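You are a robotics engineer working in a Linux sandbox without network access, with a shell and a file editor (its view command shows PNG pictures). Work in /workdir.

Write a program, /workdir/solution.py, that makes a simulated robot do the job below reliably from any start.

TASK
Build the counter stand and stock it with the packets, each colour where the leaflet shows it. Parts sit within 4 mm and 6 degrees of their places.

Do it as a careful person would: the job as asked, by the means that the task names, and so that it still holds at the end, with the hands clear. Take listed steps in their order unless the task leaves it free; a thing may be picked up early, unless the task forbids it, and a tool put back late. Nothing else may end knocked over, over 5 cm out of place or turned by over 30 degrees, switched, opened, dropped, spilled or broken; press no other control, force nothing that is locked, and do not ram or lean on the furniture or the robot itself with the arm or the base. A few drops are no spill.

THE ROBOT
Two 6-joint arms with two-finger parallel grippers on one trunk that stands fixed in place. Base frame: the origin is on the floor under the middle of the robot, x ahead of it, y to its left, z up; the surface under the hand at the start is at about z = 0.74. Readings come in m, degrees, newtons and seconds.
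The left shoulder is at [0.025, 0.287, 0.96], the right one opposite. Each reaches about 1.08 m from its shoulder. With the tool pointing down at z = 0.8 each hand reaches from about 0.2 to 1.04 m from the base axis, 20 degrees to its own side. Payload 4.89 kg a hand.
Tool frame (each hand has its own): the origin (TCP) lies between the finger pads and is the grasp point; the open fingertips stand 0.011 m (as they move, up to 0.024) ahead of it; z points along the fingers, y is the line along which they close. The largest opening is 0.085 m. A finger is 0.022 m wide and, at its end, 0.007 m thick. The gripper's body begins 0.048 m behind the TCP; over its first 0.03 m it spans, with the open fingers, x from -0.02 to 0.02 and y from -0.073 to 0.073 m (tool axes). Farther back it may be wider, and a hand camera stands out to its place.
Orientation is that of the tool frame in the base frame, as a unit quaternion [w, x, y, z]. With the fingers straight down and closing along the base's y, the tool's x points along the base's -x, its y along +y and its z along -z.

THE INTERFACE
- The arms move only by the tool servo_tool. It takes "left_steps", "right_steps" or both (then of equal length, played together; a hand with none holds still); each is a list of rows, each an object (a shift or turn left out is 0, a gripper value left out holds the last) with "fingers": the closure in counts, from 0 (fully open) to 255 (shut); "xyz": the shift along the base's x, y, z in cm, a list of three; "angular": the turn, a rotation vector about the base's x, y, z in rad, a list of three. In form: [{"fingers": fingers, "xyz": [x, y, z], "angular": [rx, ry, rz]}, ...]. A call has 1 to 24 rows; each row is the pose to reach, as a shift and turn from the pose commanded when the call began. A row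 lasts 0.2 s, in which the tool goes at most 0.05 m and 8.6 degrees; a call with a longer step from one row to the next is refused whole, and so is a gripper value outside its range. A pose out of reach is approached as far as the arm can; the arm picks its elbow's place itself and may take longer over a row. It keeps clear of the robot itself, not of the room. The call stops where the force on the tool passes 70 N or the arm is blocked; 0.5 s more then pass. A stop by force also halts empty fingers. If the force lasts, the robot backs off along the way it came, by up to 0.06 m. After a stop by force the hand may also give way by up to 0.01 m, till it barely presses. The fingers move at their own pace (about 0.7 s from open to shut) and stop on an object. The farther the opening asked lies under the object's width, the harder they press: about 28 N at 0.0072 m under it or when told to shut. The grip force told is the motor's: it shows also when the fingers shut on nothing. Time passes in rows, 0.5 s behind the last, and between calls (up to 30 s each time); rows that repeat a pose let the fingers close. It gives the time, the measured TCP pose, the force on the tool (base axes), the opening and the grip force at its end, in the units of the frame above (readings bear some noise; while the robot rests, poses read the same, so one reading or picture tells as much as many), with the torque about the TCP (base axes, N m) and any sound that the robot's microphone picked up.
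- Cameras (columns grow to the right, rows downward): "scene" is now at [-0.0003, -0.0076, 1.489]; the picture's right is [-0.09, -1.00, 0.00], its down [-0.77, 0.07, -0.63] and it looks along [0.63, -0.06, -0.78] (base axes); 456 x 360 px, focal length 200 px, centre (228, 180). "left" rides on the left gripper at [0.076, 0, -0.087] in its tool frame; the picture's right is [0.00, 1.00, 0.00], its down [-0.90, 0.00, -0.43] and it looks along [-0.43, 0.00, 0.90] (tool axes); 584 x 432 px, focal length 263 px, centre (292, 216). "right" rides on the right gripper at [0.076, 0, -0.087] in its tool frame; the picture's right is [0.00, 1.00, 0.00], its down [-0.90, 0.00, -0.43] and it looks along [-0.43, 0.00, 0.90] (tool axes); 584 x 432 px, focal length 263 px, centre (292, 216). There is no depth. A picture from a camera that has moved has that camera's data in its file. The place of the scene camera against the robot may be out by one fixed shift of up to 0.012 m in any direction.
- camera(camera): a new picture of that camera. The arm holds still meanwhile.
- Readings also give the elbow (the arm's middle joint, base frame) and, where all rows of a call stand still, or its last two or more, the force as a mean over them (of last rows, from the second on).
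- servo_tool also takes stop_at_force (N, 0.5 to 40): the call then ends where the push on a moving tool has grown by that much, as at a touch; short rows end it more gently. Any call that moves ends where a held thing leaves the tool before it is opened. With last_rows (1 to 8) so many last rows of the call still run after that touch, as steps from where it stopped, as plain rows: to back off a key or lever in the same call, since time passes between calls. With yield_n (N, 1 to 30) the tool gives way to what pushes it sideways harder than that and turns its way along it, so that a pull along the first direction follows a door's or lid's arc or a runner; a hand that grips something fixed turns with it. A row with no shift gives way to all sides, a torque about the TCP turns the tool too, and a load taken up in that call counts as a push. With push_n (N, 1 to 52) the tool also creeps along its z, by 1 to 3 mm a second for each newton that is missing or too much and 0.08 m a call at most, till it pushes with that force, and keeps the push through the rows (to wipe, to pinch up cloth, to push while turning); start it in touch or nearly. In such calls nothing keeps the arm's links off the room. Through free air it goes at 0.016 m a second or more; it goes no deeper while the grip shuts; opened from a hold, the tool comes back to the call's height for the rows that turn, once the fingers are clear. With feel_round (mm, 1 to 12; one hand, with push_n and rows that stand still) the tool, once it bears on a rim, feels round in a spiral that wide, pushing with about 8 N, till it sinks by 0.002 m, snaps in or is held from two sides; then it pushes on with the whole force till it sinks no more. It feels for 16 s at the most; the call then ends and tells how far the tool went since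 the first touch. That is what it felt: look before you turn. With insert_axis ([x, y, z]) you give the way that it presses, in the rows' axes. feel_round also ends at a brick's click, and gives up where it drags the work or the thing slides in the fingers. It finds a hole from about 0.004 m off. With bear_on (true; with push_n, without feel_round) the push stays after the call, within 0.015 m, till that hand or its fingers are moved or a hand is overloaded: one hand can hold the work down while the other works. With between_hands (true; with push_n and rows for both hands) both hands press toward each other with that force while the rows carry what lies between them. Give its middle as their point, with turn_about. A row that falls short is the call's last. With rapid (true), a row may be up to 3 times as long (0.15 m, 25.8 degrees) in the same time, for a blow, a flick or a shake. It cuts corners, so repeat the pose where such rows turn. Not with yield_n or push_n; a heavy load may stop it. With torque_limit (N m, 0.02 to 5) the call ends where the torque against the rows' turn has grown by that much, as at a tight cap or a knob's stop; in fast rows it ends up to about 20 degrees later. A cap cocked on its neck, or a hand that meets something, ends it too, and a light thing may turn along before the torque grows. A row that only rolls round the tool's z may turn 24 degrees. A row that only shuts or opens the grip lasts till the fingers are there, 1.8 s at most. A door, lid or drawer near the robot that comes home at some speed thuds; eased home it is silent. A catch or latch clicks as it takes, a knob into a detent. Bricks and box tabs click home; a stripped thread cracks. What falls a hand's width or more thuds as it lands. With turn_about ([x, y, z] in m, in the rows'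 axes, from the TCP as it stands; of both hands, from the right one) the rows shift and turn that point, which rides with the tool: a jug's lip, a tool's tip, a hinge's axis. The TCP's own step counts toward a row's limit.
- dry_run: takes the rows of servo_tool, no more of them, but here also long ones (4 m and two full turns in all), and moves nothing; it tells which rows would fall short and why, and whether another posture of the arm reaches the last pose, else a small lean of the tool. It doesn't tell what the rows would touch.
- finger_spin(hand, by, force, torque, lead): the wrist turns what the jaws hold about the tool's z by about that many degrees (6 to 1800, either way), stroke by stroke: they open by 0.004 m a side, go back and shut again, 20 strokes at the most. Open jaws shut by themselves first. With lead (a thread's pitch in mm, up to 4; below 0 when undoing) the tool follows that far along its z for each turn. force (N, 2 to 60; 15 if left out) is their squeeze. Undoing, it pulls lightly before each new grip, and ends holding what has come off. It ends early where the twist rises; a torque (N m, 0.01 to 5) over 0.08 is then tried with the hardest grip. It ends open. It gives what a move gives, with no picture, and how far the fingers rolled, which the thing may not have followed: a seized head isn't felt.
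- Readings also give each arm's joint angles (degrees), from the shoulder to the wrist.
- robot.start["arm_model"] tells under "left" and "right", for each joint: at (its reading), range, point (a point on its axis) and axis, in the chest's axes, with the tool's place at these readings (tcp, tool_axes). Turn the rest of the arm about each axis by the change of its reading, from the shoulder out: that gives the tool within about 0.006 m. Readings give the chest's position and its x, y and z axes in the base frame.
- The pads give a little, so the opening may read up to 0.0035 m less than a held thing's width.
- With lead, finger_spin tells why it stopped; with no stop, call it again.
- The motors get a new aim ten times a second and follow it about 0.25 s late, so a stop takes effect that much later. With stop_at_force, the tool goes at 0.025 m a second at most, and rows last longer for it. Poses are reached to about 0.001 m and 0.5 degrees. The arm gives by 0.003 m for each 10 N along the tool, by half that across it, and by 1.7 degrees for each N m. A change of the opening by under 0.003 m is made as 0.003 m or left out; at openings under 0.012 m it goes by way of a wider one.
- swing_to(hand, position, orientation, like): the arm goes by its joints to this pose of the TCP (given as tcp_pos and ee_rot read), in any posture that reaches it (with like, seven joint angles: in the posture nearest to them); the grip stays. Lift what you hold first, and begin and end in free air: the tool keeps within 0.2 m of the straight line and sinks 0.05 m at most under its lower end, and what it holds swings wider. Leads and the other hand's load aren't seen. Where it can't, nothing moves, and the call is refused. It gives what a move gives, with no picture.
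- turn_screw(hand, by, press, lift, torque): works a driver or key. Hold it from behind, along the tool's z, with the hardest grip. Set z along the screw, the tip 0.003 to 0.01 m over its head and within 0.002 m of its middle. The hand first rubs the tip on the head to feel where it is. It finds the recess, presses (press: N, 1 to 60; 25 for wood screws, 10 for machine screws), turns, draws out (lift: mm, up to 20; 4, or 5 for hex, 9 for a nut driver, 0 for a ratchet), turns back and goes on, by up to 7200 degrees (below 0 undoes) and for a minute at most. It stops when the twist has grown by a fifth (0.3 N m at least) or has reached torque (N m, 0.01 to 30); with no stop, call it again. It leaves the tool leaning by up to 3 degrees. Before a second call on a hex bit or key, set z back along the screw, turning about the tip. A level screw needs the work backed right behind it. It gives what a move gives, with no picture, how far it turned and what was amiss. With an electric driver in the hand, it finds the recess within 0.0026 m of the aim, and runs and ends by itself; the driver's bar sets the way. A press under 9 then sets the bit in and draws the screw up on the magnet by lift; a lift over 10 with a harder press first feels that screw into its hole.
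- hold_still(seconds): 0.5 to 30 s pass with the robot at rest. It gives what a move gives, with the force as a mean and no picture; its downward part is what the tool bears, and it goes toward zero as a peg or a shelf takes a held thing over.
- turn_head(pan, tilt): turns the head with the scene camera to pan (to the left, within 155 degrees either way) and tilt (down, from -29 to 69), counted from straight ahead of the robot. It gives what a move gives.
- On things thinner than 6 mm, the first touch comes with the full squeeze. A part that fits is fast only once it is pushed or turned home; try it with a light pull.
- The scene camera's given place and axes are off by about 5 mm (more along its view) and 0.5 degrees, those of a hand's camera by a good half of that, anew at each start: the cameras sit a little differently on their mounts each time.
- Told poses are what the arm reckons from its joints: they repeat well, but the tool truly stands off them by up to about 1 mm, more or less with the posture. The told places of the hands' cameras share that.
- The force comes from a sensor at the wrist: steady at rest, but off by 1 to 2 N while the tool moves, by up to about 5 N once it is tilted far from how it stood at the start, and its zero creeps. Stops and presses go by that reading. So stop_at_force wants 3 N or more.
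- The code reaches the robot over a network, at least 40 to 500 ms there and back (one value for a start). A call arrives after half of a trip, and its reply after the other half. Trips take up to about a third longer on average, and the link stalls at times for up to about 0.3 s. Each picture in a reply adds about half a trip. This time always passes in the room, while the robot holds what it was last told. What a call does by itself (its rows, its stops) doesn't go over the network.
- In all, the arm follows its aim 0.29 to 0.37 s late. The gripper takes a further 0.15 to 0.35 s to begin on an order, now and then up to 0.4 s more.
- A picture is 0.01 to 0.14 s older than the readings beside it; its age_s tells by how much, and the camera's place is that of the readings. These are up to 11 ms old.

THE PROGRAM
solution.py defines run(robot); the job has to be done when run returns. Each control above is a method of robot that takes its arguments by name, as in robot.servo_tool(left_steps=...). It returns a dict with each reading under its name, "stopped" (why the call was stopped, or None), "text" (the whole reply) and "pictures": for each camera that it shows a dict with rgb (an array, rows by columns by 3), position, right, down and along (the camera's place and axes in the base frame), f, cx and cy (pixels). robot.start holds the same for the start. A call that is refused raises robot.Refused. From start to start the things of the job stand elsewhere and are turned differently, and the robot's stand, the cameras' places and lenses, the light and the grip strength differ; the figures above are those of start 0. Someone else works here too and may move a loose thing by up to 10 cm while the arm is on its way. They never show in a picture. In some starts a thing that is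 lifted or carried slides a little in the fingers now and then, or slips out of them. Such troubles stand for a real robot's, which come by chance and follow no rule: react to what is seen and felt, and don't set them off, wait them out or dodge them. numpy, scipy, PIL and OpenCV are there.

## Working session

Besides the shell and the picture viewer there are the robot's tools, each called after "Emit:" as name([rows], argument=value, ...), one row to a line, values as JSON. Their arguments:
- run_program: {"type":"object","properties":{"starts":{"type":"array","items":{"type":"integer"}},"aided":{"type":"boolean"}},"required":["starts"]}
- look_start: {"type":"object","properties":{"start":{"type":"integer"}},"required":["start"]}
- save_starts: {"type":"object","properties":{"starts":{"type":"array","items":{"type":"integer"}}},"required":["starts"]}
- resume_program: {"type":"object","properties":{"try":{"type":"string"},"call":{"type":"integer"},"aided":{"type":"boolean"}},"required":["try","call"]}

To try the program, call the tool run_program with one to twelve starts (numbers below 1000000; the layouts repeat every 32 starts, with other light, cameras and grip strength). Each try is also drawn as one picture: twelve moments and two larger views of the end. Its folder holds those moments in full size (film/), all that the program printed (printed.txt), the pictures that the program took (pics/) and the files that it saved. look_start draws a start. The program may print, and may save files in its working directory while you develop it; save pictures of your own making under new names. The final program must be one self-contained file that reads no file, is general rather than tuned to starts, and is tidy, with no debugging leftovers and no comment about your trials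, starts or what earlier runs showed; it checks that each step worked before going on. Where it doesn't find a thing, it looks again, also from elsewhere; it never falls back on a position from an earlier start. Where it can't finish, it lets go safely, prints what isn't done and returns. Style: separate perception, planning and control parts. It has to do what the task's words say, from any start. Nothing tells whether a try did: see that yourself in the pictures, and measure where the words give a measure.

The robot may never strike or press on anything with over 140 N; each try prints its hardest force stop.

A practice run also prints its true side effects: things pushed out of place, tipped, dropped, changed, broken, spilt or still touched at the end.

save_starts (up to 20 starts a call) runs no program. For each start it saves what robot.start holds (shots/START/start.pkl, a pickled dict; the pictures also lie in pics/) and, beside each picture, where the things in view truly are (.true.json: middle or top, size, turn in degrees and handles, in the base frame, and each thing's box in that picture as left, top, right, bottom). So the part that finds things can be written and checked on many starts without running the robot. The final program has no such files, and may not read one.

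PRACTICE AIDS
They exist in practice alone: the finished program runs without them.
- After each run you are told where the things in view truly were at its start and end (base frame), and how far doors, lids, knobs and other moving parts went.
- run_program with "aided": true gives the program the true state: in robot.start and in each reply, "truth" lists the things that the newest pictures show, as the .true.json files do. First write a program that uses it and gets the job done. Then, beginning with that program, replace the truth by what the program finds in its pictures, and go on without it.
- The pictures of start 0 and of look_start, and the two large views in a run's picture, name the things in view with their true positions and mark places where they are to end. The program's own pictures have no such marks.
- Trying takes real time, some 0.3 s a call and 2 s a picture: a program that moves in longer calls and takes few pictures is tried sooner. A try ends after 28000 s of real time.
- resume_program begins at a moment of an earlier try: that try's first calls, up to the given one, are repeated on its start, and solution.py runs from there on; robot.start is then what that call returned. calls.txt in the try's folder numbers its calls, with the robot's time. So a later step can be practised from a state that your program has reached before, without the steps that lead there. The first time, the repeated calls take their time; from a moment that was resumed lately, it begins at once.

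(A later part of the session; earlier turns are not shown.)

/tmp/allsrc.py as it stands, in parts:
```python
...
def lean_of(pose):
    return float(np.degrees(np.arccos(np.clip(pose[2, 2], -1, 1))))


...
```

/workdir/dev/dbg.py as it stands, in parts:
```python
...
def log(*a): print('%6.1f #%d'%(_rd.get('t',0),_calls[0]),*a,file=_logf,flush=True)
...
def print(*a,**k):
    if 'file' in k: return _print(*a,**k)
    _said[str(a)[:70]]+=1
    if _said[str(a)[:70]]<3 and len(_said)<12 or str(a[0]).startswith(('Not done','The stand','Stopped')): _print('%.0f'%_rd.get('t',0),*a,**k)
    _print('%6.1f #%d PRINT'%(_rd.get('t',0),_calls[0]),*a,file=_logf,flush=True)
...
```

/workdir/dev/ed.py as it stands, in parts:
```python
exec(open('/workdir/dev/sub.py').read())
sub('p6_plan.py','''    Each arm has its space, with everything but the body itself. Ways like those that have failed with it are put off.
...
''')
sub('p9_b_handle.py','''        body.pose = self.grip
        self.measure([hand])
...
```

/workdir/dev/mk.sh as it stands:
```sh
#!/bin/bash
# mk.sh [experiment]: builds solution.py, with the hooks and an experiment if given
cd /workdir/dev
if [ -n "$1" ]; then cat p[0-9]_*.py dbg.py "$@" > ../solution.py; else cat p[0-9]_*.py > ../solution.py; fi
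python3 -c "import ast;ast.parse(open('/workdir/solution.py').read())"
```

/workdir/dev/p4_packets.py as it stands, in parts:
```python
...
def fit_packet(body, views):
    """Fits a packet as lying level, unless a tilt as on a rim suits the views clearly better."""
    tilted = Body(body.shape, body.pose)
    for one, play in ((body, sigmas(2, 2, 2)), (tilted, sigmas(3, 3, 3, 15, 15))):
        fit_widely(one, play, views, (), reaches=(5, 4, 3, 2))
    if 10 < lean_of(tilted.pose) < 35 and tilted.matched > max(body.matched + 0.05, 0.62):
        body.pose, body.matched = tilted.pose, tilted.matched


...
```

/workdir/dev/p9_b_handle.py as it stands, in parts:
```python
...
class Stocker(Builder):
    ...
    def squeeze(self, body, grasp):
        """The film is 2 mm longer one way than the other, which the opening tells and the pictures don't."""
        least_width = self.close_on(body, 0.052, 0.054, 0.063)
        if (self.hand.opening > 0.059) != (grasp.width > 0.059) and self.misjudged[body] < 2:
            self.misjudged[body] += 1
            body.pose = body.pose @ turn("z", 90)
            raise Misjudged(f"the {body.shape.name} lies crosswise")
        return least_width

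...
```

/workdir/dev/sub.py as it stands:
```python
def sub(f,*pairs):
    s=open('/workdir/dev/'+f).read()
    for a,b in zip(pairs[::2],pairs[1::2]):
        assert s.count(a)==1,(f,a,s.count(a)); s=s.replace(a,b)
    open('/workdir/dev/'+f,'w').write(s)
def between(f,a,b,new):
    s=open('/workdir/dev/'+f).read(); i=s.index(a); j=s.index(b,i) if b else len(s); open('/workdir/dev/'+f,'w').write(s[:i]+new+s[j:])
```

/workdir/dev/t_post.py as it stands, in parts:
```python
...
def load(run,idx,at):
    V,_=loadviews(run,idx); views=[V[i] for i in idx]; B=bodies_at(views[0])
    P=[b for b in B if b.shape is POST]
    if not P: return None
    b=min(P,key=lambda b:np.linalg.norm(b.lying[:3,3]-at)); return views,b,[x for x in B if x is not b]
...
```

```bash
cd /workdir/dev; python3 - <<'E'
import pickle,cv2,numpy as np,glob
def im(d,n):
    p=pickle.load(open(glob.glob(f'/workdir/runs/{d}/v{n:03d}_*.pkl')[0],'rb'))['p']; return np.ascontiguousarray(p['rgb'][::-1,::-1,::-1])
a=np.hstack([im('042_start5317',n) for n in (128,129,130)]); b=np.hstack([im('042_start5315',n) for n in (114,115,116)])
cv2.imwrite('a.png',np.vstack([a,b]))
E
awk '$1>880' ../runs/042_start5317/log.txt | grep -n -A28 "FILL pink packet at the front left" | cut -c1-200 | head -90
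```

```text
26: 892.6 #468 FILL pink packet at the front left
27- 892.6 #468 GRIP_SERVES pink packet at the front left
28- 892.6 #468 FETCH pink packet at the front left
29- 892.6 #468 EXAMINE pink packet
30- 897.3 #469   R 12 f 0  (426.8 -256.5 837.8 yaw -0.0 lean 18.2) d [-0.57 -0.13  0.63] F [ 0.4  1.3 -0.1] w 85.3 g 0.0
31- 897.3 #470    view 157 right
32- 900.0 #471   R 7 f 0  (478.6 -256.5 823.2 yaw 0.0 lean 17.0) d [-0.33 -0.13 -0.18] F [ 0.4  0.  -0.9] w 85.3 g 0.0
33- 900.0 #472    view 158 right
34- 900.0 #472    find pink packet [157, 158] ['(430.3 -255.4 743.0 yaw 0.0 lean 0.0)']
35- 900.0 #472    wide [157, 158] 0.0s pink packet  (430.3 -255.1 742.7 yaw -42.0 lean 0.0) by [-0.17  0.2  -0.33  0.   -0.    0.  ] seen 104 m 0.88
36- 900.0 #472    wide [157, 158] 0.0s pink packet  (432.5 -255.0 742.8 yaw -42.0 lean 6.9) by [ 1.39  1.69 -0.21  4.76 -4.97 -0.  ] seen 104 m 1.00
37- 900.0 #472    film yaw 2.0
38- 900.0 #472 TAKE 
39- 900.0 #472 PARK right
40- 903.3 #473   R 9 f None  (439.8 -384.6 1040.2 yaw 0.0 lean 0.2) d [-0.2  0.4  0.2] F [-0.2  0.6 -0.5] w 85.3 g 0.0
41- 907.2 #474   L 15 f 45  (424.0 -250.0 794.1 yaw -40.1 lean 25.1) d [-0.35  0.12 -0.3 ] F [-1.4 -1.3 -0.2] w 70.5 g 0.1
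42- 907.2 #475    view 159 left
43- 907.2 #475    fit [159] 0.0s
44- 907.2 #475        pink packet  (431.3 -257.0 740.0 yaw -40.0 lean 0.0) by [ 1.99 -0.74  0.01  0.   -0.    0.  ] seen 52 m 0.63
45- 907.2 #475    film yaw -4.0
46- 909.1 #476   L 2 f None  (426.2 -251.3 794.6 yaw -44.0 lean 25.1) d [0.43 0.27 0.19] F [-1.2 -1.1 -0.1] w 70.5 g 0.0
47- 911.3 #477   L 7 f None {'stop_at_force': 5} (425.8 -251.8 765.2 yaw -44.0 lean 25.1) d [ 0.03 -0.23  0.56] F [-1.2 -0.7  0.2] M [0.11, -0.14, 0.08] w 70.5 g 0.1
48- 913.0 #478   L 1 f 99  (425.7 -251.7 765.3 yaw -44.0 lean 25.2) d [-0.07 -0.13  0.66] F [-1.4 -1.   2.6] w 60.3 g 19.6
49- 914.5 #479   L 1 f 45  (425.5 -251.5 764.2 yaw -44.0 lean 25.2) d [-0.27  0.07 -0.44] F [-1.1 -1.   0.5] w 69.9 g 0.1
50- 916.4 #480   L 5 f None  (425.4 -251.6 794.6 yaw -44.0 lean 25.2) d [-0.37 -0.03  0.19] F [-1.5 -1.7 -0.7] w 69.9 g 0.0
51- 916.4 #480   !! take Misjudged('the pink packet lies crosswise')
52- 916.4 #480 EXAMINE pink packet
53- 916.4 #480 PARK left
54- 919.9 #481   L 13 f None  (433.5 196.2 929.5 yaw -19.2 lean 11.5) d [-0.04  0.82 -0.2 ] F [-0.7 -1.4 -0.7] w 69.9 g 0.1
```

View /workdir/dev/a.png

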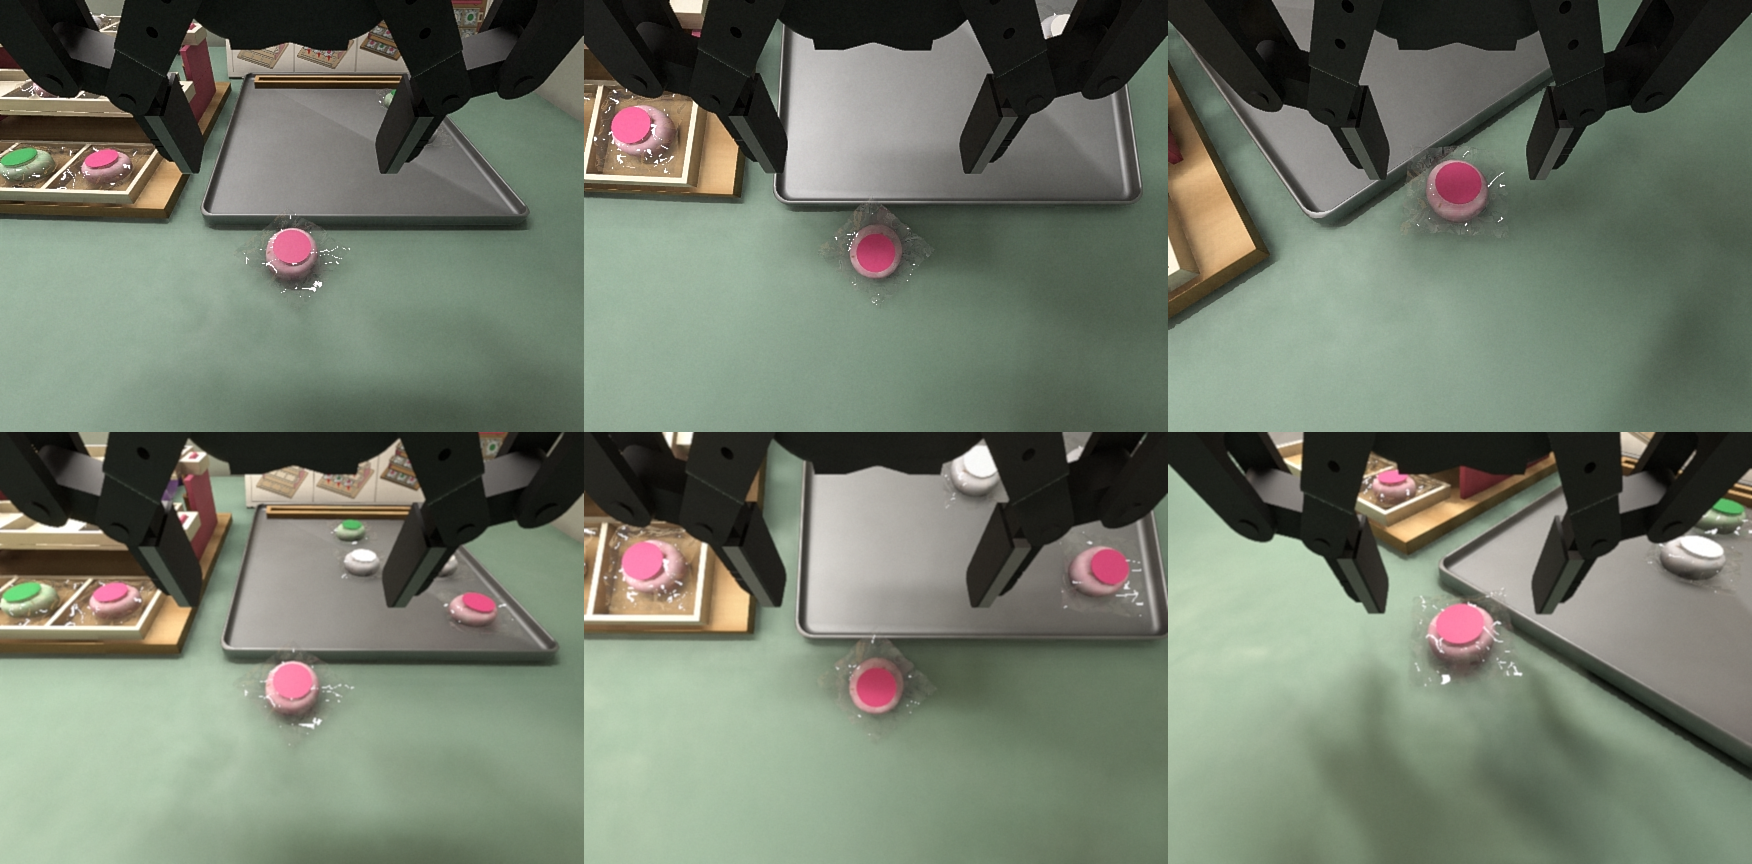

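```bash
cd /workdir/runs; python3 - <<'E'
import glob,re,collections
R=re.compile(r'wide \[([\d, ]+)\] \S+ (\w+) packet  \((\S+) (\S+) (\S+) yaw (\S+) lean (\S+)\).* m (\S+)')
rows=[];n=0;H=collections.Counter()
for f in sorted(glob.glob('0*/log.txt')):
    L=open(f).read().split('\n')
    for i in range(len(L)-1):
        a,b=R.search(L[i]),R.search(L[i+1])
        if a and b and a[1]==b[1]:
            n+=1; lean=float(b[7]); d=float(b[8])-float(a[8])
            H[a[2],min(int(lean//2)*2,12),d>0.05]+=1
            if 4<lean<=10.5 and d>0.03:
                nxt=[l for l in L[i+2:i+22] if '!!' in l]
                rows.append((f[:-8],a[2],a[3],a[4],a[5],b[5],lean,a[8],b[8],nxt[0][-50:] if nxt else ''))
print(n)
for c in('green','pink','white'):
    print(c,[(l,H[c,l,False],H[c,l,True]) for l in range(0,14,2)])
for r in rows: print(*r)
E
```

```text
348
green [(0, 78, 0), (2, 11, 0), (4, 0, 0), (6, 0, 0), (8, 0, 0), (10, 0, 0), (12, 0, 0)]
pink [(0, 83, 0), (2, 7, 0), (4, 5, 2), (6, 1, 9), (8, 0, 1), (10, 0, 1), (12, 0, 3)]
white [(0, 11, 0), (2, 53, 5), (4, 25, 13), (6, 5, 1), (8, 1, 2), (10, 1, 0), (12, 3, 27)]
026_start136 white 797.5 -350.1 745.4 744.9 5.2 0.67 0.73 
026_start139 white 647.3 -515.3 745.4 745.0 4.7 0.74 0.78 
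026_start146 white 647.1 -464.5 745.5 745.1 4.9 0.66 0.75 
026_start149 white 647.6 -414.3 744.9 744.7 4.1 0.75 0.79 
026_start156 white 747.0 -514.3 745.2 744.8 4.2 0.71 0.75 
026_start156 white 747.1 -599.4 745.3 744.8 5.1 0.68 0.73 
031_start400 pink 427.9 -459.3 743.3 743.1 5.9 0.92 1.00 
031_start401 pink 607.4 -483.0 742.3 742.5 5.6 0.93 1.00 
031_start403 white 647.3 -449.8 744.8 744.3 4.3 0.78 0.81 
031_start404 white 647.4 -500.1 745.9 745.4 5.3 0.68 0.73 
031_start405 white 647.2 -499.2 745.0 745.2 4.7 0.57 0.63 
031_start405 white 647.2 -414.6 744.9 744.5 4.1 0.52 0.58 
031_start405 white 647.5 -414.4 744.6 744.4 4.5 0.50 0.54 
031_start405 white 647.5 -414.3 744.4 744.2 4.6 0.50 0.57 ag OutOfReach('the right hand fell short by 7 mm')
031_start405 white 647.3 -414.4 744.7 744.4 4.4 0.58 0.63 
031_start405 white 646.8 -414.3 745.0 744.7 4.7 0.60 0.64 !! fetch Setback('the white packet was not found')
031_start405 white 610.7 -94.0 777.0 775.6 6.6 0.34 0.40 !! fetch Setback('the white packet was not found')
031_start405 white 647.6 -414.4 743.8 743.9 4.9 0.59 0.62 
031_start405 white 647.7 -414.5 743.9 743.9 5.4 0.52 0.56 
031_start405 white 647.8 -414.1 744.2 744.2 4.8 0.50 0.58 
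031_start405 white 647.9 -414.1 744.3 744.2 4.8 0.50 0.54 !! fetch Setback('the white packet was not found')
031_start405 white 611.8 -135.8 786.2 786.4 9.3 0.41 0.50 !! fetch Setback('the white packet was not found')
031_start405 white 647.3 -414.3 744.5 744.8 4.8 0.51 0.57 
031_start405 white 647.7 -414.2 743.9 743.7 5.9 0.55 0.62 !! fetch Setback('the white packet was not found')
031_start405 white 610.9 -136.5 788.3 788.3 8.7 0.41 0.49 !! fetch Setback('the white packet was not found')
031_start405 white 647.9 -414.3 744.0 744.1 5.0 0.51 0.56 
031_start405 white 646.9 -414.8 745.7 745.0 4.5 0.59 0.63 !! fetch Setback('the white packet was not found')
031_start405 white 612.0 -135.0 784.2 784.5 5.9 0.39 0.45 !! fetch Setback('the white packet was not found')
031_start405 white 647.7 -414.0 743.9 743.9 5.8 0.50 0.54 
032_start111 pink 477.9 -445.4 743.1 743.5 8.4 0.88 1.00 ck('the fingers met something at the pink packet')
032_start111 pink 477.8 -445.1 743.6 743.1 7.9 0.88 1.00 
032_start113 pink 607.8 -483.1 742.3 742.6 6.3 0.91 1.00 
032_start113 white 697.6 -314.8 745.5 745.0 4.4 0.70 0.76 
032_start113 white 687.6 -88.1 823.4 823.6 7.4 0.40 0.44 
032_start405 white 647.3 -414.2 744.2 744.1 5.2 0.52 0.58 
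032_start410 pink 512.3 -255.9 743.2 742.9 5.9 0.97 1.00 
033_start415 white 697.3 -499.8 745.8 744.9 4.2 0.71 0.75 
042_start5315 pink 581.6 -237.6 742.9 742.9 7.7 0.90 1.00 ck('the fingers met something at the pink packet')
042_start5315 pink 581.4 -237.5 742.9 743.1 7.6 0.88 1.00 
042_start5317 white 597.5 -314.7 745.7 745.1 4.1 0.74 0.78 
042_start5317 pink 430.4 -255.2 742.4 742.7 7.2 0.87 1.00 ck('the fingers met something at the pink packet')
042_start5317 pink 430.6 -254.9 742.8 743.0 7.3 0.88 1.00 ck('the fingers met something at the pink packet')
042_start5317 pink 430.4 -254.9 742.9 743.0 6.6 0.91 1.00 ck('the fingers met something at the pink packet')
042_start5317 pink 430.3 -255.1 742.7 742.8 6.9 0.88 1.00 ! take Misjudged('the pink packet lies crosswise')
042_start5317 pink 428.8 -256.1 743.4 743.1 6.2 0.92 1.00 
```

```bash
cd /workdir/runs; python3 - <<'E'
import glob,re,collections
H=collections.Counter()
for f in sorted(glob.glob('0[34]*/log.txt')):
    L=open(f).read().split('\n')
    for i,l in enumerate(L):
        m=re.search(r' 1 f 99 .* w (\S+) g (\S+)',l)
        if m:
            H[round(float(m[1])*2)/2]+=1
            if 58.4<float(m[1])<59.6: print(f[:-8],l[:150], 'MIS' if any('Misjudged' in x for x in L[i:i+5]) else '')
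print(sorted(H.items()))
E
cd ../dev; ./mk.sh e0.py
```

```text
042_start5315  891.2 #446   R 1 f 99  (827.8 -314.6 766.2 yaw 1.6 lean 12.2) d [ 0.58  0.31 -0.16] F [ 0.5 -1.3  1.1] w 58.5 g 19.9 
[(52.0, 3), (56.5, 1), (57.0, 86), (57.5, 88), (58.0, 7), (58.5, 1), (60.0, 12), (60.5, 17), (61.0, 6), (61.5, 1), (62.5, 1)]
```

Emit:
run_program(starts=[5314], aided=false)

```text
start 5314: the program ran to its end; ended at 1004 s after 522 calls; force stops 0; side effects: none; picture: runs/043_start5314/film.png
truly, at the start (base frame, m): stand base middle [0.717, -0.114, 0.761], turned -95.0 degrees; stepped side middle [0.671, 0.34, 0.791], turned -92.0 degrees; pocket shelf middle [0.727, 0.214, 0.751], turned -2.0 degrees; sign post middle [0.821, 0.335, 0.81], turned -92.0 degrees; stepped side middle [0.669, 0.3, 0.791], turned -92.0 degrees; pocket shelf middle [0.723, 0.112, 0.751], turned -2.0 degrees; sign post middle [0.819, 0.295, 0.81], turned -92.0 degrees; header sign middle [0.855, -0.415, 0.774], turned -90.0 degrees; shop packet middle [0.469, -0.331, 0.749], turned 105.0 degrees; shop packet middle [0.779, -0.329, 0.753], turned -90.0 degrees; shop packet middle [0.611, -0.327, 0.753], turned -28.0 degrees; shop packet middle [0.697, -0.499, 0.753], turned -95.0 degrees; shop packet middle [0.489, -0.517, 0.749], turned -32.0 degrees; shop packet middle [0.697, -0.414, 0.753], turned -85.0 degrees; shop packet middle [0.779, -0.499, 0.753], turned -95.0 degrees; shop packet middle [0.697, -0.329, 0.753], turned -90.0 degrees
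truly, at the end (base frame, m): stand base middle [0.717, -0.114, 0.761], turned -95.0 degrees; stepped side middle [0.75, 0.0, 0.79], turned -95.0 degrees; pocket shelf middle [0.78, -0.12, 0.831], turned -95.0 degrees; sign post middle [0.843, -0.04, 0.82], turned -95.0 degrees; stepped side middle [0.73, -0.233, 0.79], turned -95.0 degrees; pocket shelf middle [0.702, -0.113, 0.796], turned -95.0 degrees; sign post middle [0.829, -0.21, 0.82], turned -126.0 degrees; header sign middle [0.836, -0.124, 0.899], turned -95.0 degrees; shop packet middle [0.618, -0.177, 0.763], turned 85.0 degrees; shop packet middle [0.772, -0.188, 0.837], turned -95.0 degrees; shop packet middle [0.63, -0.036, 0.763], turned -94.0 degrees; shop packet middle [0.779, -0.118, 0.837], turned -92.0 degrees; shop packet middle [0.7, -0.112, 0.802], turned -96.0 degrees; shop packet middle [0.694, -0.181, 0.802], turned -93.0 degrees; shop packet middle [0.785, -0.05, 0.837], turned -95.0 degrees; shop packet middle [0.707, -0.041, 0.802], turned -96.0 degrees
1004 The stand is built and stocked.
```

```bash
cd /workdir/dev; ./mk.sh; cd ../runs; grep -n "f 99\|Misjudged('\|FILL" 043_start5314/log.txt | cut -c1-170 | tail -32; echo; grep -A22 "FILL right post" 043_start5314/log.txt | grep -v "^.*fit \[" | cut -c1-170; grep -A60 "FILL right post" 043_start5314/log.txt | grep " L [0-9]" | cut -c1-120 | tail -9; grep -A16 "FILL pink packet at the front left" 043_start5314/log.txt | cut -c1-170; python3 - <<'E'
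L=[l.split() for l in open('041_start5314/calls.txt')]
print(len(L)); print(' '.join(f"{l[0]}:{l[1]}{l[3][0]}" for l in L if 640<float(l[1])<860))
E
```

```text
67:  44.9 #24 FILL right side
135: 125.0 #54 FILL left side
203: 176.2 #82 FILL lower shelf
273: 240.1 #111 FILL upper shelf
341: 298.3 #139 FILL right post
407: 357.1 #167 FILL left post
468: 409.9 #194 FILL header
541: 471.3 #224 FILL pink packet at the front right
563: 490.9 #234   R 1 f 99  (469.4 -330.2 762.2 yaw 15.7 lean 0.2) d [0.16 0.07 0.33] F [ 0.1 -0.6  0.2] w 57.2 g 23.1
604: 513.9 #249 FILL white packet at the middle right
624: 528.7 #258   R 1 f 99  (699.4 -414.4 765.6 yaw 4.2 lean 0.4) d [0.21 0.14 0.03] F [ 0.  -0.9  0.5] w 57.2 g 21.9
664: 551.5 #273 FILL green packet at the back right
686: 571.7 #283   R 1 f 99  (780.3 -329.4 765.9 yaw -2.1 lean 0.1) d [0.01 0.02 0.35] F [-0.1 -0.8  2.3] w 57.6 g 23.4
726: 596.1 #298 FILL green packet at the front centre
748: 614.9 #308   R 1 f 99  (780.2 -414.5 765.7 yaw 3.3 lean 0.2) d [-0.1  -0.01  0.16] F [ 0.2 -0.8 -0.2] w 57.6 g 26.3
789: 638.9 #323 FILL pink packet at the middle centre
809: 655.0 #332   R 1 f 99  (490.3 -517.5 761.9 yaw -32.3 lean 0.2) d [-0.09  0.02  0.04] F [ 0.1 -0.5 -0.2] w 60.1 g 40.1
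812: 658.3 #334   !! take Misjudged('the pink packet lies crosswise')
830: 672.3 #343   R 1 f 99  (489.4 -516.5 762.3 yaw 57.1 lean 0.2) d [-0.53  0.01  0.44] F [-0.5 -0.5  2.4] w 57.2 g 22.7
869: 694.2 #358 FILL white packet at the back centre
889: 710.9 #367   R 1 f 99  (694.6 -499.3 766.7 yaw -6.1 lean 12.1) d [-0.16 -0.03  0.33] F [ 0.  -0.2  1.5] w 57.2 g 23.6
928: 734.1 #382 FILL pink packet at the front left
950: 754.6 #392   R 1 f 99  (619.7 -330.9 766.2 yaw -28.0 lean 0.1) d [-0.3   0.27  0.64] F [-0.3 -0.5  1.9] w 60.1 g 40.1
953: 757.8 #394   !! take Misjudged('the pink packet lies crosswise')
971: 771.8 #403   R 1 f 99  (615.9 -317.4 766.0 yaw 59.1 lean 0.4) d [0.12 0.26 0.44] F [ 0.3 -0.5 -0.5] w 58.0 g 26.7
1010: 795.3 #418 FILL white packet at the middle left
1030: 811.8 #427   R 1 f 99  (698.4 -329.4 765.4 yaw -0.1 lean 0.4) d [-0.31  0.33 -0.16] F [-0.2 -1.2 -0.3] w 57.2 g 22.6
1070: 835.4 #442 FILL green packet at the back left
1090: 850.8 #451   R 1 f 99  (771.5 -498.8 765.4 yaw -7.0 lean 0.5) d [-0.24 -0.13 -0.15] F [-0.5 -0.5 -0.4] w 57.6 g 27.1

 298.3 #139 FILL right post
 298.3 #139 GRIP_SERVES right post
 298.3 #139 FETCH right post
 298.3 #139 EXAMINE post
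 303.6 #140   L 16 f 0  (761.9 295.7 966.6 yaw -0.1 lean 21.3) d [-0.17  0.75 -0.12] F [-0.9 -0.4 -0.1] w 85.2 g 0.0
 303.6 #141    view 51 left
 308.2 #142   L 16 f 0  (820.0 325.2 973.8 yaw -89.9 lean 11.1) d [ 0.12 -0.39 -0.66] F [-1.3  0.9  0.7] w 85.2 g 0.0
 308.2 #143    view 52 left
 308.2 #143    wide [51, 52] 0.0s post  (819.8 295.9 744.1 yaw -2.0 lean 0.3) by [-0.15  0.3   0.44  0.11 -0.25  0.  ] seen 153 m 0.96
 308.2 #143        post  (819.5 295.7 743.7 yaw -2.0 lean 0.1) by [ 0.03 -0.05  0.01  0.03 -0.05 -0.  ] seen 153 m 0.96
 308.2 #143 TAKE 
 312.8 #144   L 16 f 159  (815.9 296.3 918.3 yaw -2.2 lean 41.9) d [-0.36  0.55 -0.1 ] F [-2.2 -1.   0.6] w 32.4 g 0.2
 312.8 #145    view 53 left
 312.8 #145        post  (820.8 295.5 743.7 yaw -2.0 lean 0.1) by [ 1.32 -0.15  0.    0.06  0.03 -0.  ] seen 79 m 0.95
 314.4 #146   L 2 f None  (817.8 295.1 918.3 yaw -2.2 lean 41.9) d [ 0.18 -0.27 -0.11] F [-2.3 -0.9  0. ] w 32.4 g 0.1
 318.0 #147   L 14 f None {'stop_at_force': 5} (818.1 294.6 857.4 yaw -2.1 lean 41.9) d [ 0.48 -0.86  0.2 ] F [-2.5 -1.2  0.5] M [0.13, -0.18, 0.12] w 32.4 g 0.1
 319.6 #148   L 1 f 255  (818.1 294.5 857.4 yaw -1.6 lean 41.9) d [ 0.48 -0.96  0.2 ] F [-2.4 -1.1  0.5] w 11.6 g 41.1
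 322.3 #149   L 9 f None {'stop_at_force': 20} (818.0 295.3 897.4 yaw -1.7 lean 41.9) d [ 0.38 -0.16  0.2 ] F [-2.4 -1.  -0.2] M [0.07, -0.28, 0.07] w 11.6 g 40.8
 322.3 #149 LINE_UP  
 322.3 #149 WITHDRAW left
 323.7 #150   L 3 f None  (817.8 295.3 907.3 yaw -1.7 lean 41.9) d [ 0.18 -0.16  0.1 ] F [-2.2 -1.  -0.1] w 11.6 g 40.6
 331.9 #152   L 19 f None  (825.6 -208.1 994.2 yaw -35.0 lean 42.0) d [-0.51 -0.08  0.1 ] F [-2.3 -0.5  1.5] w 11.6 g 41
 333.1 #153   L 2 f None  (826.7 -208.2 994.1 yaw -35.0 lean 42.0) d [ 0.59 -0.18 -0.  ] F [-2.2 -0.3  1.5] w 11.6 g 41.
 342.1 #157   L 17 f None  (827.3 -208.5 904.2 yaw -35.2 lean 41.3) d [-0.77 -0.19  0.29] F [-2.3  0.1  1.5] w 11.6 g 40
 344.2 #160   L 2 f None  (827.8 -207.3 904.3 yaw -35.0 lean 42.0) d [ 0.51  0.35 -0.31] F [-2.5 -0.1  1.7] w 11.6 g 40.
 349.9 #161   L 23 f None {'stop_at_force': 4} (827.6 -207.5 867.4 yaw -34.9 lean 42.3) d [0.31 0.15 2.79] F [-1.9 -0.3 
 352.4 #162   L 8 f None {'stop_at_force': 18} (827.4 -208.0 867.3 yaw -34.9 lean 42.3) d [ 0.11 -0.35 10.4 ] F [-3.   0
 353.6 #163   L 2 f None  (827.3 -208.0 867.4 yaw -34.9 lean 42.3) d [-0.1  0.   0.1] F [-2.1  0.   2.9] w 11.6 g 40.3
 355.2 #164   L 1 f 159  (827.3 -208.0 867.4 yaw -34.9 lean 42.3) d [-0.1  0.   0.1] F [-2.4 -0.3  1.9] w 32.0 g 0.0
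 357.1 #165   L 5 f None  (827.3 -208.1 928.2 yaw -34.9 lean 42.3) d [-0.29 -0.37  0.04] F [-2.7 -0.5  1.4] w 32.0 g 0.0
 734.1 #382 FILL pink packet at the front left
 734.1 #382 GRIP_SERVES pink packet at the front left
 734.1 #382 FETCH pink packet at the front left
 734.1 #382 EXAMINE pink packet
 734.1 #382 PARK left
 740.6 #383   L 18 f None  (440.0 559.8 1040.0 yaw 0.1 lean 0.2) d [ 0.  -0.2  0. ] F [ 0.1  1.  -0.4] w 85.2 g 0.1
 743.2 #384   R 9 f 0  (608.0 -327.2 841.1 yaw 0.0 lean 18.1) d [-0.08 -0.2   0.24] F [-0.4  0.1 -0.8] w 85.2 g 0.1
 743.2 #385    view 131 right
 745.8 #386   R 7 f 0  (659.8 -326.7 826.5 yaw 0.1 lean 17.1) d [ 0.15  0.3  -0.58] F [-0.7 -1.5 -0.6] w 85.2 g 0.2
 745.8 #387    view 132 right
 745.8 #387    find pink packet [131, 132] ['(611.0 -326.0 746.7 yaw 0.0 lean 0.0)']
 745.8 #387    wide [131, 132] 0.0s pink packet  (611.3 -326.7 745.2 yaw 0.0 lean 0.0) by [ 0.33 -0.71 -1.48 -0.   -0.    0.  ] seen 104 m 1.00
 745.8 #387    wide [131, 132] 0.0s pink packet  (611.6 -326.8 745.1 yaw 0.0 lean 0.9) by [ 0.57 -0.84 -1.58 -0.46 -0.74  0.  ] seen 104 m 1.00
 745.8 #387    film yaw -30.0
 745.8 #387 TAKE 
 748.5 #388   R 7 f 45  (619.1 -330.8 795.5 yaw -29.9 lean 0.3) d [-0.02  0.41 -0.4 ] F [ 0.2 -0.7 -0.7] w 69.9 g 0.1
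 748.5 #389    view 133 right
531
332:640.7s 333:642.2s 334:644.0s 335:646.2s 336:646.4c 337:648.8s 338:649.0c 339:652.2s 340:652.4c 341:653.9s 342:656.3s 343:657.7s 344:660.3s 345:660.5c 346:665.4s 347:666.9s 348:668.5s 349:668.7c 350:669.0c 351:670.8s 352:673.5s 353:675.3s 354:676.9s 355:678.4s 356:679.8s 357:680.0c 358:680.3c 359:684.9s 360:685.1c 361:687.4s 362:687.6c 363:690.5s 364:690.7c 365:692.1s 366:694.6s 367:696.6s 368:699.3s 369:699.5c 370:704.7s 371:706.2s 372:707.9s 373:708.1c 374:708.4c 375:710.2s 376:712.9s 377:714.7s 378:716.4s 379:717.6s 380:719.3s 381:719.5c 382:719.9c 383:725.4s 384:728.0s 385:728.2c 386:730.6s 387:730.8c 388:733.2s 389:733.4c 390:734.9s 391:737.3s 392:739.5s 393:741.0s 394:742.8s 395:745.0s 396:745.2c 397:747.5s 398:747.7c 399:750.9s 400:751.2c 401:752.6s 402:755.0s 403:757.2s 404:758.6s 405:760.5s 406:763.5s 407:763.8c 408:766.1s 409:766.3c 410:768.7s 411:768.9c 412:770.3s 413:772.7s 414:774.8s 415:777.4s 416:777.7c 417:781.8s 418:783.3s 419:787.1s 420:787.3c 421:787.6c 422:789.3s 423:791.9s 424:793.6s 425:795.3s 426:796.9s 427:798.3s 428:798.5c 429:798.8c 430:803.3s 431:803.5c 432:805.9s 433:806.0c 434:808.4s 435:808.6c 436:810.0s 437:812.4s 438:813.9s 439:816.5s 440:816.7c 441:821.1s 442:822.5s 443:824.4s 444:824.5c 445:824.9c 446:827.4s 447:830.1s 448:831.9s 449:833.5s 450:834.8s 451:836.4s 452:836.6c 453:836.9c 454:841.7s 455:841.9c 456:844.3s 457:844.5c 458:846.3s 459:846.5c 460:847.9s 461:850.4s 462:851.8s 463:854.4s 464:854.6c 465:859.8s
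```

```bash
cd /workdir/dev; python3 - <<'E'
exec(open('/workdir/dev/sub.py').read())
sub('p4_packets.py','''    if 10 < lean_of(tilted.pose) < 35 and tilted.matched > max(body.matched + 0.05, 0.62):
''','''    least_lean = 5 if tilted.matched > 0.9 else 10
    if least_lean < lean_of(tilted.pose) < 35 and tilted.matched > max(body.matched + 0.05, 0.62):
''')
sub('p9_b_handle.py','''(self.hand.opening > 0.059) != (grasp.width > 0.059) and self.misjudged[body] < 2:''','''(self.hand.opening > 0.0595) != (grasp.width > 0.0595) and self.misjudged[body] < 3:''')
E
diff <(cat bak29/p[0-9]_*.py) <(cat p[0-9]_*.py); ./mk.sh e0.py
```

```text
1042c1042,1043
<     if 10 < lean_of(tilted.pose) < 35 and tilted.matched > max(body.matched + 0.05, 0.62):
---
>     least_lean = 5 if tilted.matched > 0.9 else 10
>     if least_lean < lean_of(tilted.pose) < 35 and tilted.matched > max(body.matched + 0.05, 0.62):
2440c2441
<         if (self.hand.opening > 0.059) != (grasp.width > 0.059) and self.misjudged[body] < 2:
---
>         if (self.hand.opening > 0.0595) != (grasp.width > 0.0595) and self.misjudged[body] < 3:
```

Emit:
run_program(starts=[5345,5347,5349,5359,5360,5361], aided=false)

```text
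start 5345: the program ran to its end; ended at 1087 s after 541 calls; force stops 0; side effects: none; picture: runs/044_start5345/film.png
truly, at the start (base frame, m): stand base middle [0.663, -0.065, 0.761], turned -88.0 degrees; stepped side middle [0.613, 0.382, 0.791], turned -89.0 degrees; pocket shelf middle [0.674, 0.259, 0.751], turned 1.0 degrees; sign post middle [0.763, 0.384, 0.81], turned -89.0 degrees; stepped side middle [0.613, 0.342, 0.791], turned -89.0 degrees; pocket shelf middle [0.675, 0.156, 0.751], turned 1.0 degrees; sign post middle [0.763, 0.344, 0.81], turned -89.0 degrees; header sign middle [0.805, -0.365, 0.774], turned -90.0 degrees; shop packet middle [0.486, -0.47, 0.749], turned -180.0 degrees; shop packet middle [0.729, -0.279, 0.753], turned -90.0 degrees; shop packet middle [0.565, -0.364, 0.753], turned -85.0 degrees; shop packet middle [0.647, -0.449, 0.753], turned -95.0 degrees; shop packet middle [0.481, -0.379, 0.75], turned 25.0 degrees; shop packet middle [0.647, -0.364, 0.753], turned -85.0 degrees; shop packet middle [0.729, -0.449, 0.753], turned -95.0 degrees; shop packet middle [0.647, -0.279, 0.753], turned -90.0 degrees
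truly, at the end (base frame, m): stand base middle [0.663, -0.065, 0.761], turned -88.0 degrees; stepped side middle [0.683, 0.052, 0.79], turned -89.0 degrees; pocket shelf middle [0.726, -0.064, 0.831], turned -88.0 degrees; sign post middle [0.78, 0.024, 0.82], turned -88.0 degrees; stepped side middle [0.69, -0.182, 0.79], turned -88.0 degrees; pocket shelf middle [0.647, -0.065, 0.796], turned -88.0 degrees; sign post middle [0.785, -0.146, 0.82], turned -88.0 degrees; header sign middle [0.782, -0.061, 0.899], turned -89.0 degrees; shop packet middle [0.571, -0.138, 0.763], turned 93.0 degrees; shop packet middle [0.727, -0.132, 0.837], turned -89.0 degrees; shop packet middle [0.566, 0.003, 0.763], turned -87.0 degrees; shop packet middle [0.725, -0.062, 0.837], turned -88.0 degrees; shop packet middle [0.647, -0.066, 0.802], turned 93.0 degrees; shop packet middle [0.648, -0.134, 0.802], turned -88.0 degrees; shop packet middle [0.568, -0.066, 0.763], turned -89.0 degrees; shop packet middle [0.646, 0.006, 0.802], turned -88.0 degrees
1087 The stand is built and stocked.

start 5347: the program ran to its end; ended at 1087 s after 544 calls; force stops 0; side effects: none; picture: runs/044_start5347/film.png
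truly, at the start (base frame, m): stand base middle [0.755, -0.015, 0.761], turned -90.0 degrees; stepped side middle [0.722, 0.43, 0.791], turned -92.0 degrees; pocket shelf middle [0.778, 0.304, 0.751], turned -2.0 degrees; sign post middle [0.872, 0.425, 0.81], turned -92.0 degrees; stepped side middle [0.721, 0.39, 0.791], turned -92.0 degrees; pocket shelf middle [0.775, 0.201, 0.751], turned -2.0 degrees; sign post middle [0.871, 0.385, 0.81], turned -92.0 degrees; header sign middle [0.905, -0.315, 0.774], turned -90.0 degrees; shop packet middle [0.665, -0.399, 0.753], turned -95.0 degrees; shop packet middle [0.829, -0.229, 0.753], turned -90.0 degrees; shop packet middle [0.583, -0.237, 0.751], turned 134.0 degrees; shop packet middle [0.747, -0.399, 0.753], turned -95.0 degrees; shop packet middle [0.541, -0.384, 0.749], turned 122.0 degrees; shop packet middle [0.747, -0.314, 0.753], turned -85.0 degrees; shop packet middle [0.829, -0.399, 0.753], turned -95.0 degrees; shop packet middle [0.747, -0.229, 0.753], turned -90.0 degrees
truly, at the end (base frame, m): stand base middle [0.755, -0.015, 0.761], turned -90.0 degrees; stepped side middle [0.778, 0.102, 0.79], turned -90.0 degrees; pocket shelf middle [0.817, -0.015, 0.831], turned -90.0 degrees; sign post middle [0.875, 0.07, 0.82], turned -91.0 degrees; stepped side middle [0.778, -0.132, 0.79], turned -90.0 degrees; pocket shelf middle [0.739, -0.015, 0.796], turned -90.0 degrees; sign post middle [0.875, -0.1, 0.82], turned -91.0 degrees; header sign middle [0.874, -0.015, 0.899], turned -90.0 degrees; shop packet middle [0.66, 0.055, 0.763], turned -89.0 degrees; shop packet middle [0.817, -0.084, 0.837], turned -90.0 degrees; shop packet middle [0.739, -0.013, 0.802], turned 86.0 degrees; shop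 packet middle [0.739, 0.058, 0.802], turned -89.0 degrees; shop packet middle [0.662, -0.085, 0.763], turned 90.0 degrees; shop packet middle [0.817, -0.014, 0.837], turned -89.0 degrees; shop packet middle [0.659, -0.015, 0.763], turned -90.0 degrees; shop packet middle [0.739, -0.085, 0.802], turned -90.0 degrees
1086 The stand is built and stocked.

start 5349: the program ran to its end; ended at 908 s after 502 calls; force stops 0; side effects: none; picture: runs/044_start5349/film.png
truly, at the start (base frame, m): stand base middle [0.612, -0.025, 0.761], turned -92.0 degrees; stepped side middle [0.56, 0.437, 0.791], turned -90.0 degrees; pocket shelf middle [0.62, 0.313, 0.751], turned 0.0 degrees; sign post middle [0.71, 0.437, 0.81], turned -90.0 degrees; stepped side middle [0.56, 0.397, 0.791], turned -90.0 degrees; pocket shelf middle [0.62, 0.21, 0.751], turned 0.0 degrees; sign post middle [0.71, 0.397, 0.81], turned -90.0 degrees; header sign middle [0.755, -0.315, 0.774], turned -90.0 degrees; shop packet middle [0.362, -0.438, 0.749], turned 83.0 degrees; shop packet middle [0.679, -0.23, 0.753], turned -90.0 degrees; shop packet middle [0.519, -0.376, 0.753], turned -86.0 degrees; shop packet middle [0.597, -0.4, 0.753], turned -95.0 degrees; shop packet middle [0.432, -0.255, 0.75], turned 139.0 degrees; shop packet middle [0.597, -0.315, 0.753], turned -85.0 degrees; shop packet middle [0.679, -0.4, 0.753], turned -95.0 degrees; shop packet middle [0.597, -0.23, 0.753], turned -90.0 degrees
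truly, at the end (base frame, m): stand base middle [0.612, -0.025, 0.761], turned -92.0 degrees; stepped side middle [0.64, 0.09, 0.79], turned -92.0 degrees; pocket shelf middle [0.674, -0.028, 0.831], turned -92.0 degrees; sign post middle [0.735, 0.055, 0.82], turned -92.0 degrees; stepped side middle [0.631, -0.143, 0.79], turned -92.0 degrees; pocket shelf middle [0.597, -0.025, 0.796], turned -92.0 degrees; sign post middle [0.729, -0.115, 0.82], turned -93.0 degrees; header sign middle [0.732, -0.03, 0.899], turned -92.0 degrees; shop packet middle [0.515, -0.091, 0.763], turned 88.0 degrees; shop packet middle [0.672, -0.096, 0.837], turned -93.0 degrees; shop packet middle [0.595, -0.024, 0.802], turned -92.0 degrees; shop packet middle [0.673, -0.026, 0.837], turned -93.0 degrees; shop packet middle [0.522, 0.047, 0.763], turned 87.0 degrees; shop packet middle [0.595, -0.093, 0.802], turned -93.0 degrees; shop packet middle [0.676, 0.043, 0.837], turned -92.0 degrees; shop packet middle [0.598, 0.046, 0.802], turned -93.0 degrees
908 The stand is built and stocked.

start 5359: the program ran to its end; ended at 1066 s after 573 calls; force stops 0; side effects: none; picture: runs/044_start5359/film.png
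truly, at the start (base frame, m): stand base middle [0.663, -0.027, 0.761], turned -90.0 degrees; stepped side middle [0.618, 0.423, 0.791], turned -89.0 degrees; pocket shelf middle [0.679, 0.3, 0.751], turned 1.0 degrees; sign post middle [0.768, 0.425, 0.81], turned -89.0 degrees; stepped side middle [0.618, 0.383, 0.791], turned -89.0 degrees; pocket shelf middle [0.68, 0.197, 0.751], turned 1.0 degrees; sign post middle [0.768, 0.385, 0.81], turned -89.0 degrees; header sign middle [0.805, -0.315, 0.774], turned -90.0 degrees; shop packet middle [0.479, -0.445, 0.751], turned -40.0 degrees; shop packet middle [0.715, -0.22, 0.753], turned 1.0 degrees; shop packet middle [0.382, -0.316, 0.749], turned 132.0 degrees; shop packet middle [0.647, -0.4, 0.753], turned -95.0 degrees; shop packet middle [0.468, -0.22, 0.749], turned -4.0 degrees; shop packet middle [0.647, -0.315, 0.753], turned -85.0 degrees; shop packet middle [0.729, -0.4, 0.753], turned -95.0 degrees; shop packet middle [0.621, -0.229, 0.753], turned -1.0 degrees
truly, at the end (base frame, m): stand base middle [0.663, -0.027, 0.761], turned -90.0 degrees; stepped side middle [0.686, 0.09, 0.79], turned -90.0 degrees; pocket shelf middle [0.726, -0.027, 0.831], turned -90.0 degrees; sign post middle [0.783, 0.059, 0.82], turned -89.0 degrees; stepped side middle [0.688, -0.144, 0.79], turned -90.0 degrees; pocket shelf middle [0.648, -0.027, 0.796], turned -90.0 degrees; sign post middle [0.784, -0.111, 0.82], turned -86.0 degrees; header sign middle [0.782, -0.025, 0.899], turned -90.0 degrees; shop packet middle [0.646, -0.026, 0.802], turned -91.0 degrees; shop packet middle [0.724, 0.045, 0.837], turned -89.0 degrees; shop packet middle [0.57, -0.098, 0.763], turned 90.0 degrees; shop packet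 middle [0.725, -0.026, 0.837], turned -91.0 degrees; shop packet middle [0.569, 0.042, 0.763], turned -88.0 degrees; shop packet middle [0.646, -0.096, 0.802], turned -90.0 degrees; shop packet middle [0.569, -0.027, 0.763], turned -89.0 degrees; shop packet middle [0.648, 0.044, 0.802], turned -89.0 degrees
310 right post: the post slipped out of the left hand
1066 The stand is built and stocked.

start 5360: the program ran to its end; ended at 885 s after 493 calls; force stops 0; side effects: none; picture: runs/044_start5360/film.png
truly, at the start (base frame, m): stand base middle [0.605, -0.155, 0.761], turned -90.0 degrees; stepped side middle [0.568, 0.288, 0.791], turned -90.0 degrees; pocket shelf middle [0.627, 0.163, 0.751], turned 0.0 degrees; sign post middle [0.718, 0.287, 0.81], turned -90.0 degrees; stepped side middle [0.568, 0.248, 0.791], turned -90.0 degrees; pocket shelf middle [0.626, 0.06, 0.751], turned 0.0 degrees; sign post middle [0.718, 0.247, 0.81], turned -90.0 degrees; header sign middle [0.755, -0.465, 0.774], turned -90.0 degrees; shop packet middle [0.429, -0.459, 0.75], turned -72.0 degrees; shop packet middle [0.679, -0.38, 0.753], turned -90.0 degrees; shop packet middle [0.321, -0.54, 0.749], turned -136.0 degrees; shop packet middle [0.597, -0.55, 0.753], turned -95.0 degrees; shop packet middle [0.515, -0.411, 0.753], turned 101.0 degrees; shop packet middle [0.597, -0.465, 0.753], turned -85.0 degrees; shop packet middle [0.679, -0.55, 0.753], turned -95.0 degrees; shop packet middle [0.597, -0.38, 0.753], turned -90.0 degrees
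truly, at the end (base frame, m): stand base middle [0.605, -0.155, 0.761], turned -90.0 degrees; stepped side middle [0.628, -0.038, 0.79], turned -90.0 degrees; pocket shelf middle [0.668, -0.154, 0.831], turned -90.0 degrees; sign post middle [0.725, -0.069, 0.82], turned -89.0 degrees; stepped side middle [0.629, -0.271, 0.79], turned -90.0 degrees; pocket shelf middle [0.589, -0.155, 0.796], turned -90.0 degrees; sign post middle [0.726, -0.239, 0.82], turned -89.0 degrees; header sign middle [0.725, -0.154, 0.899], turned -90.0 degrees; shop packet middle [0.512, -0.085, 0.763], turned -89.0 degrees; shop packet middle [0.666, -0.223, 0.837], turned -89.0 degrees; shop packet middle [0.512, -0.226, 0.763], turned -90.0 degrees; shop packet middle [0.587, -0.084, 0.802], turned -90.0 degrees; shop packet middle [0.591, -0.156, 0.802], turned 90.0 degrees; shop packet middle [0.667, -0.153, 0.837], turned -88.0 degrees; shop packet middle [0.512, -0.155, 0.763], turned -91.0 degrees; shop packet middle [0.59, -0.223, 0.802], turned -88.0 degrees
885 The stand is built and stocked.

start 5361: the program ran to its end; ended at 1017 s after 529 calls; force stops 0; side effects: none; picture: runs/044_start5361/film.png
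truly, at the start (base frame, m): stand base middle [0.714, -0.015, 0.761], turned -90.0 degrees; stepped side middle [0.66, 0.437, 0.791], turned -90.0 degrees; pocket shelf middle [0.72, 0.313, 0.751], turned 0.0 degrees; sign post middle [0.81, 0.437, 0.81], turned -90.0 degrees; stepped side middle [0.66, 0.397, 0.791], turned -90.0 degrees; pocket shelf middle [0.72, 0.21, 0.751], turned 0.0 degrees; sign post middle [0.81, 0.397, 0.81], turned -90.0 degrees; header sign middle [0.855, -0.315, 0.774], turned -90.0 degrees; shop packet middle [0.608, -0.483, 0.75], turned 103.0 degrees; shop packet middle [0.779, -0.23, 0.753], turned -90.0 degrees; shop packet middle [0.454, -0.371, 0.749], turned 69.0 degrees; shop packet middle [0.707, -0.413, 0.753], turned 179.0 degrees; shop packet middle [0.615, -0.23, 0.753], turned -90.0 degrees; shop packet middle [0.697, -0.315, 0.753], turned -85.0 degrees; shop packet middle [0.794, -0.415, 0.753], turned -20.0 degrees; shop packet middle [0.697, -0.23, 0.753], turned -90.0 degrees
truly, at the end (base frame, m): stand base middle [0.715, -0.015, 0.761], turned -90.0 degrees; stepped side middle [0.738, 0.101, 0.79], turned -90.0 degrees; pocket shelf middle [0.776, -0.017, 0.831], turned -90.0 degrees; sign post middle [0.835, 0.069, 0.82], turned -90.0 degrees; stepped side middle [0.737, -0.133, 0.79], turned -90.0 degrees; pocket shelf middle [0.699, -0.016, 0.796], turned -90.0 degrees; sign post middle [0.834, -0.101, 0.82], turned -90.0 degrees; header sign middle [0.834, -0.017, 0.899], turned -90.0 degrees; shop packet middle [0.621, 0.055, 0.763], turned 89.0 degrees; shop packet middle [0.775, -0.085, 0.837], turned -91.0 degrees; shop packet middle [0.622, -0.086, 0.763], turned 89.0 degrees; shop packet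 middle [0.699, 0.054, 0.802], turned 93.0 degrees; shop packet middle [0.698, -0.013, 0.802], turned -89.0 degrees; shop packet middle [0.697, -0.083, 0.802], turned -90.0 degrees; shop packet middle [0.775, 0.053, 0.837], turned -88.0 degrees; shop packet middle [0.777, -0.015, 0.837], turned -92.0 degrees
1017 The stand is built and stocked.
```

```bash
cd /workdir/dev; ./mk.sh; mkdir -p bak30; cp p[0-9]_*.py bak30/; cp ../solution.py bak30/solution_clean.py; md5sum ../solution.py; awk 'length>120' ../solution.py | wc -l; grep -c "log(\|_pk\|development" ../solution.py; grep -n "log(" ../solution.py | cut -c1-100
```

```text
76f6d2d92d0d1081edd0d8c764e8bb98  ../solution.py
0
3
102:    r, g, b = np.moveaxis(np.log(np.maximum(colours, 0) + 6), -1, 0)
812:        ridges = cv2.morphologyEx(np.log(view.image[..., 0] + 6), cv2.MORPH_TOPHAT, np.ones((wid
1070:        grey, shown = view.flattened(np.log(view.image.mean(2) + 20), frame, places.shape, step
```

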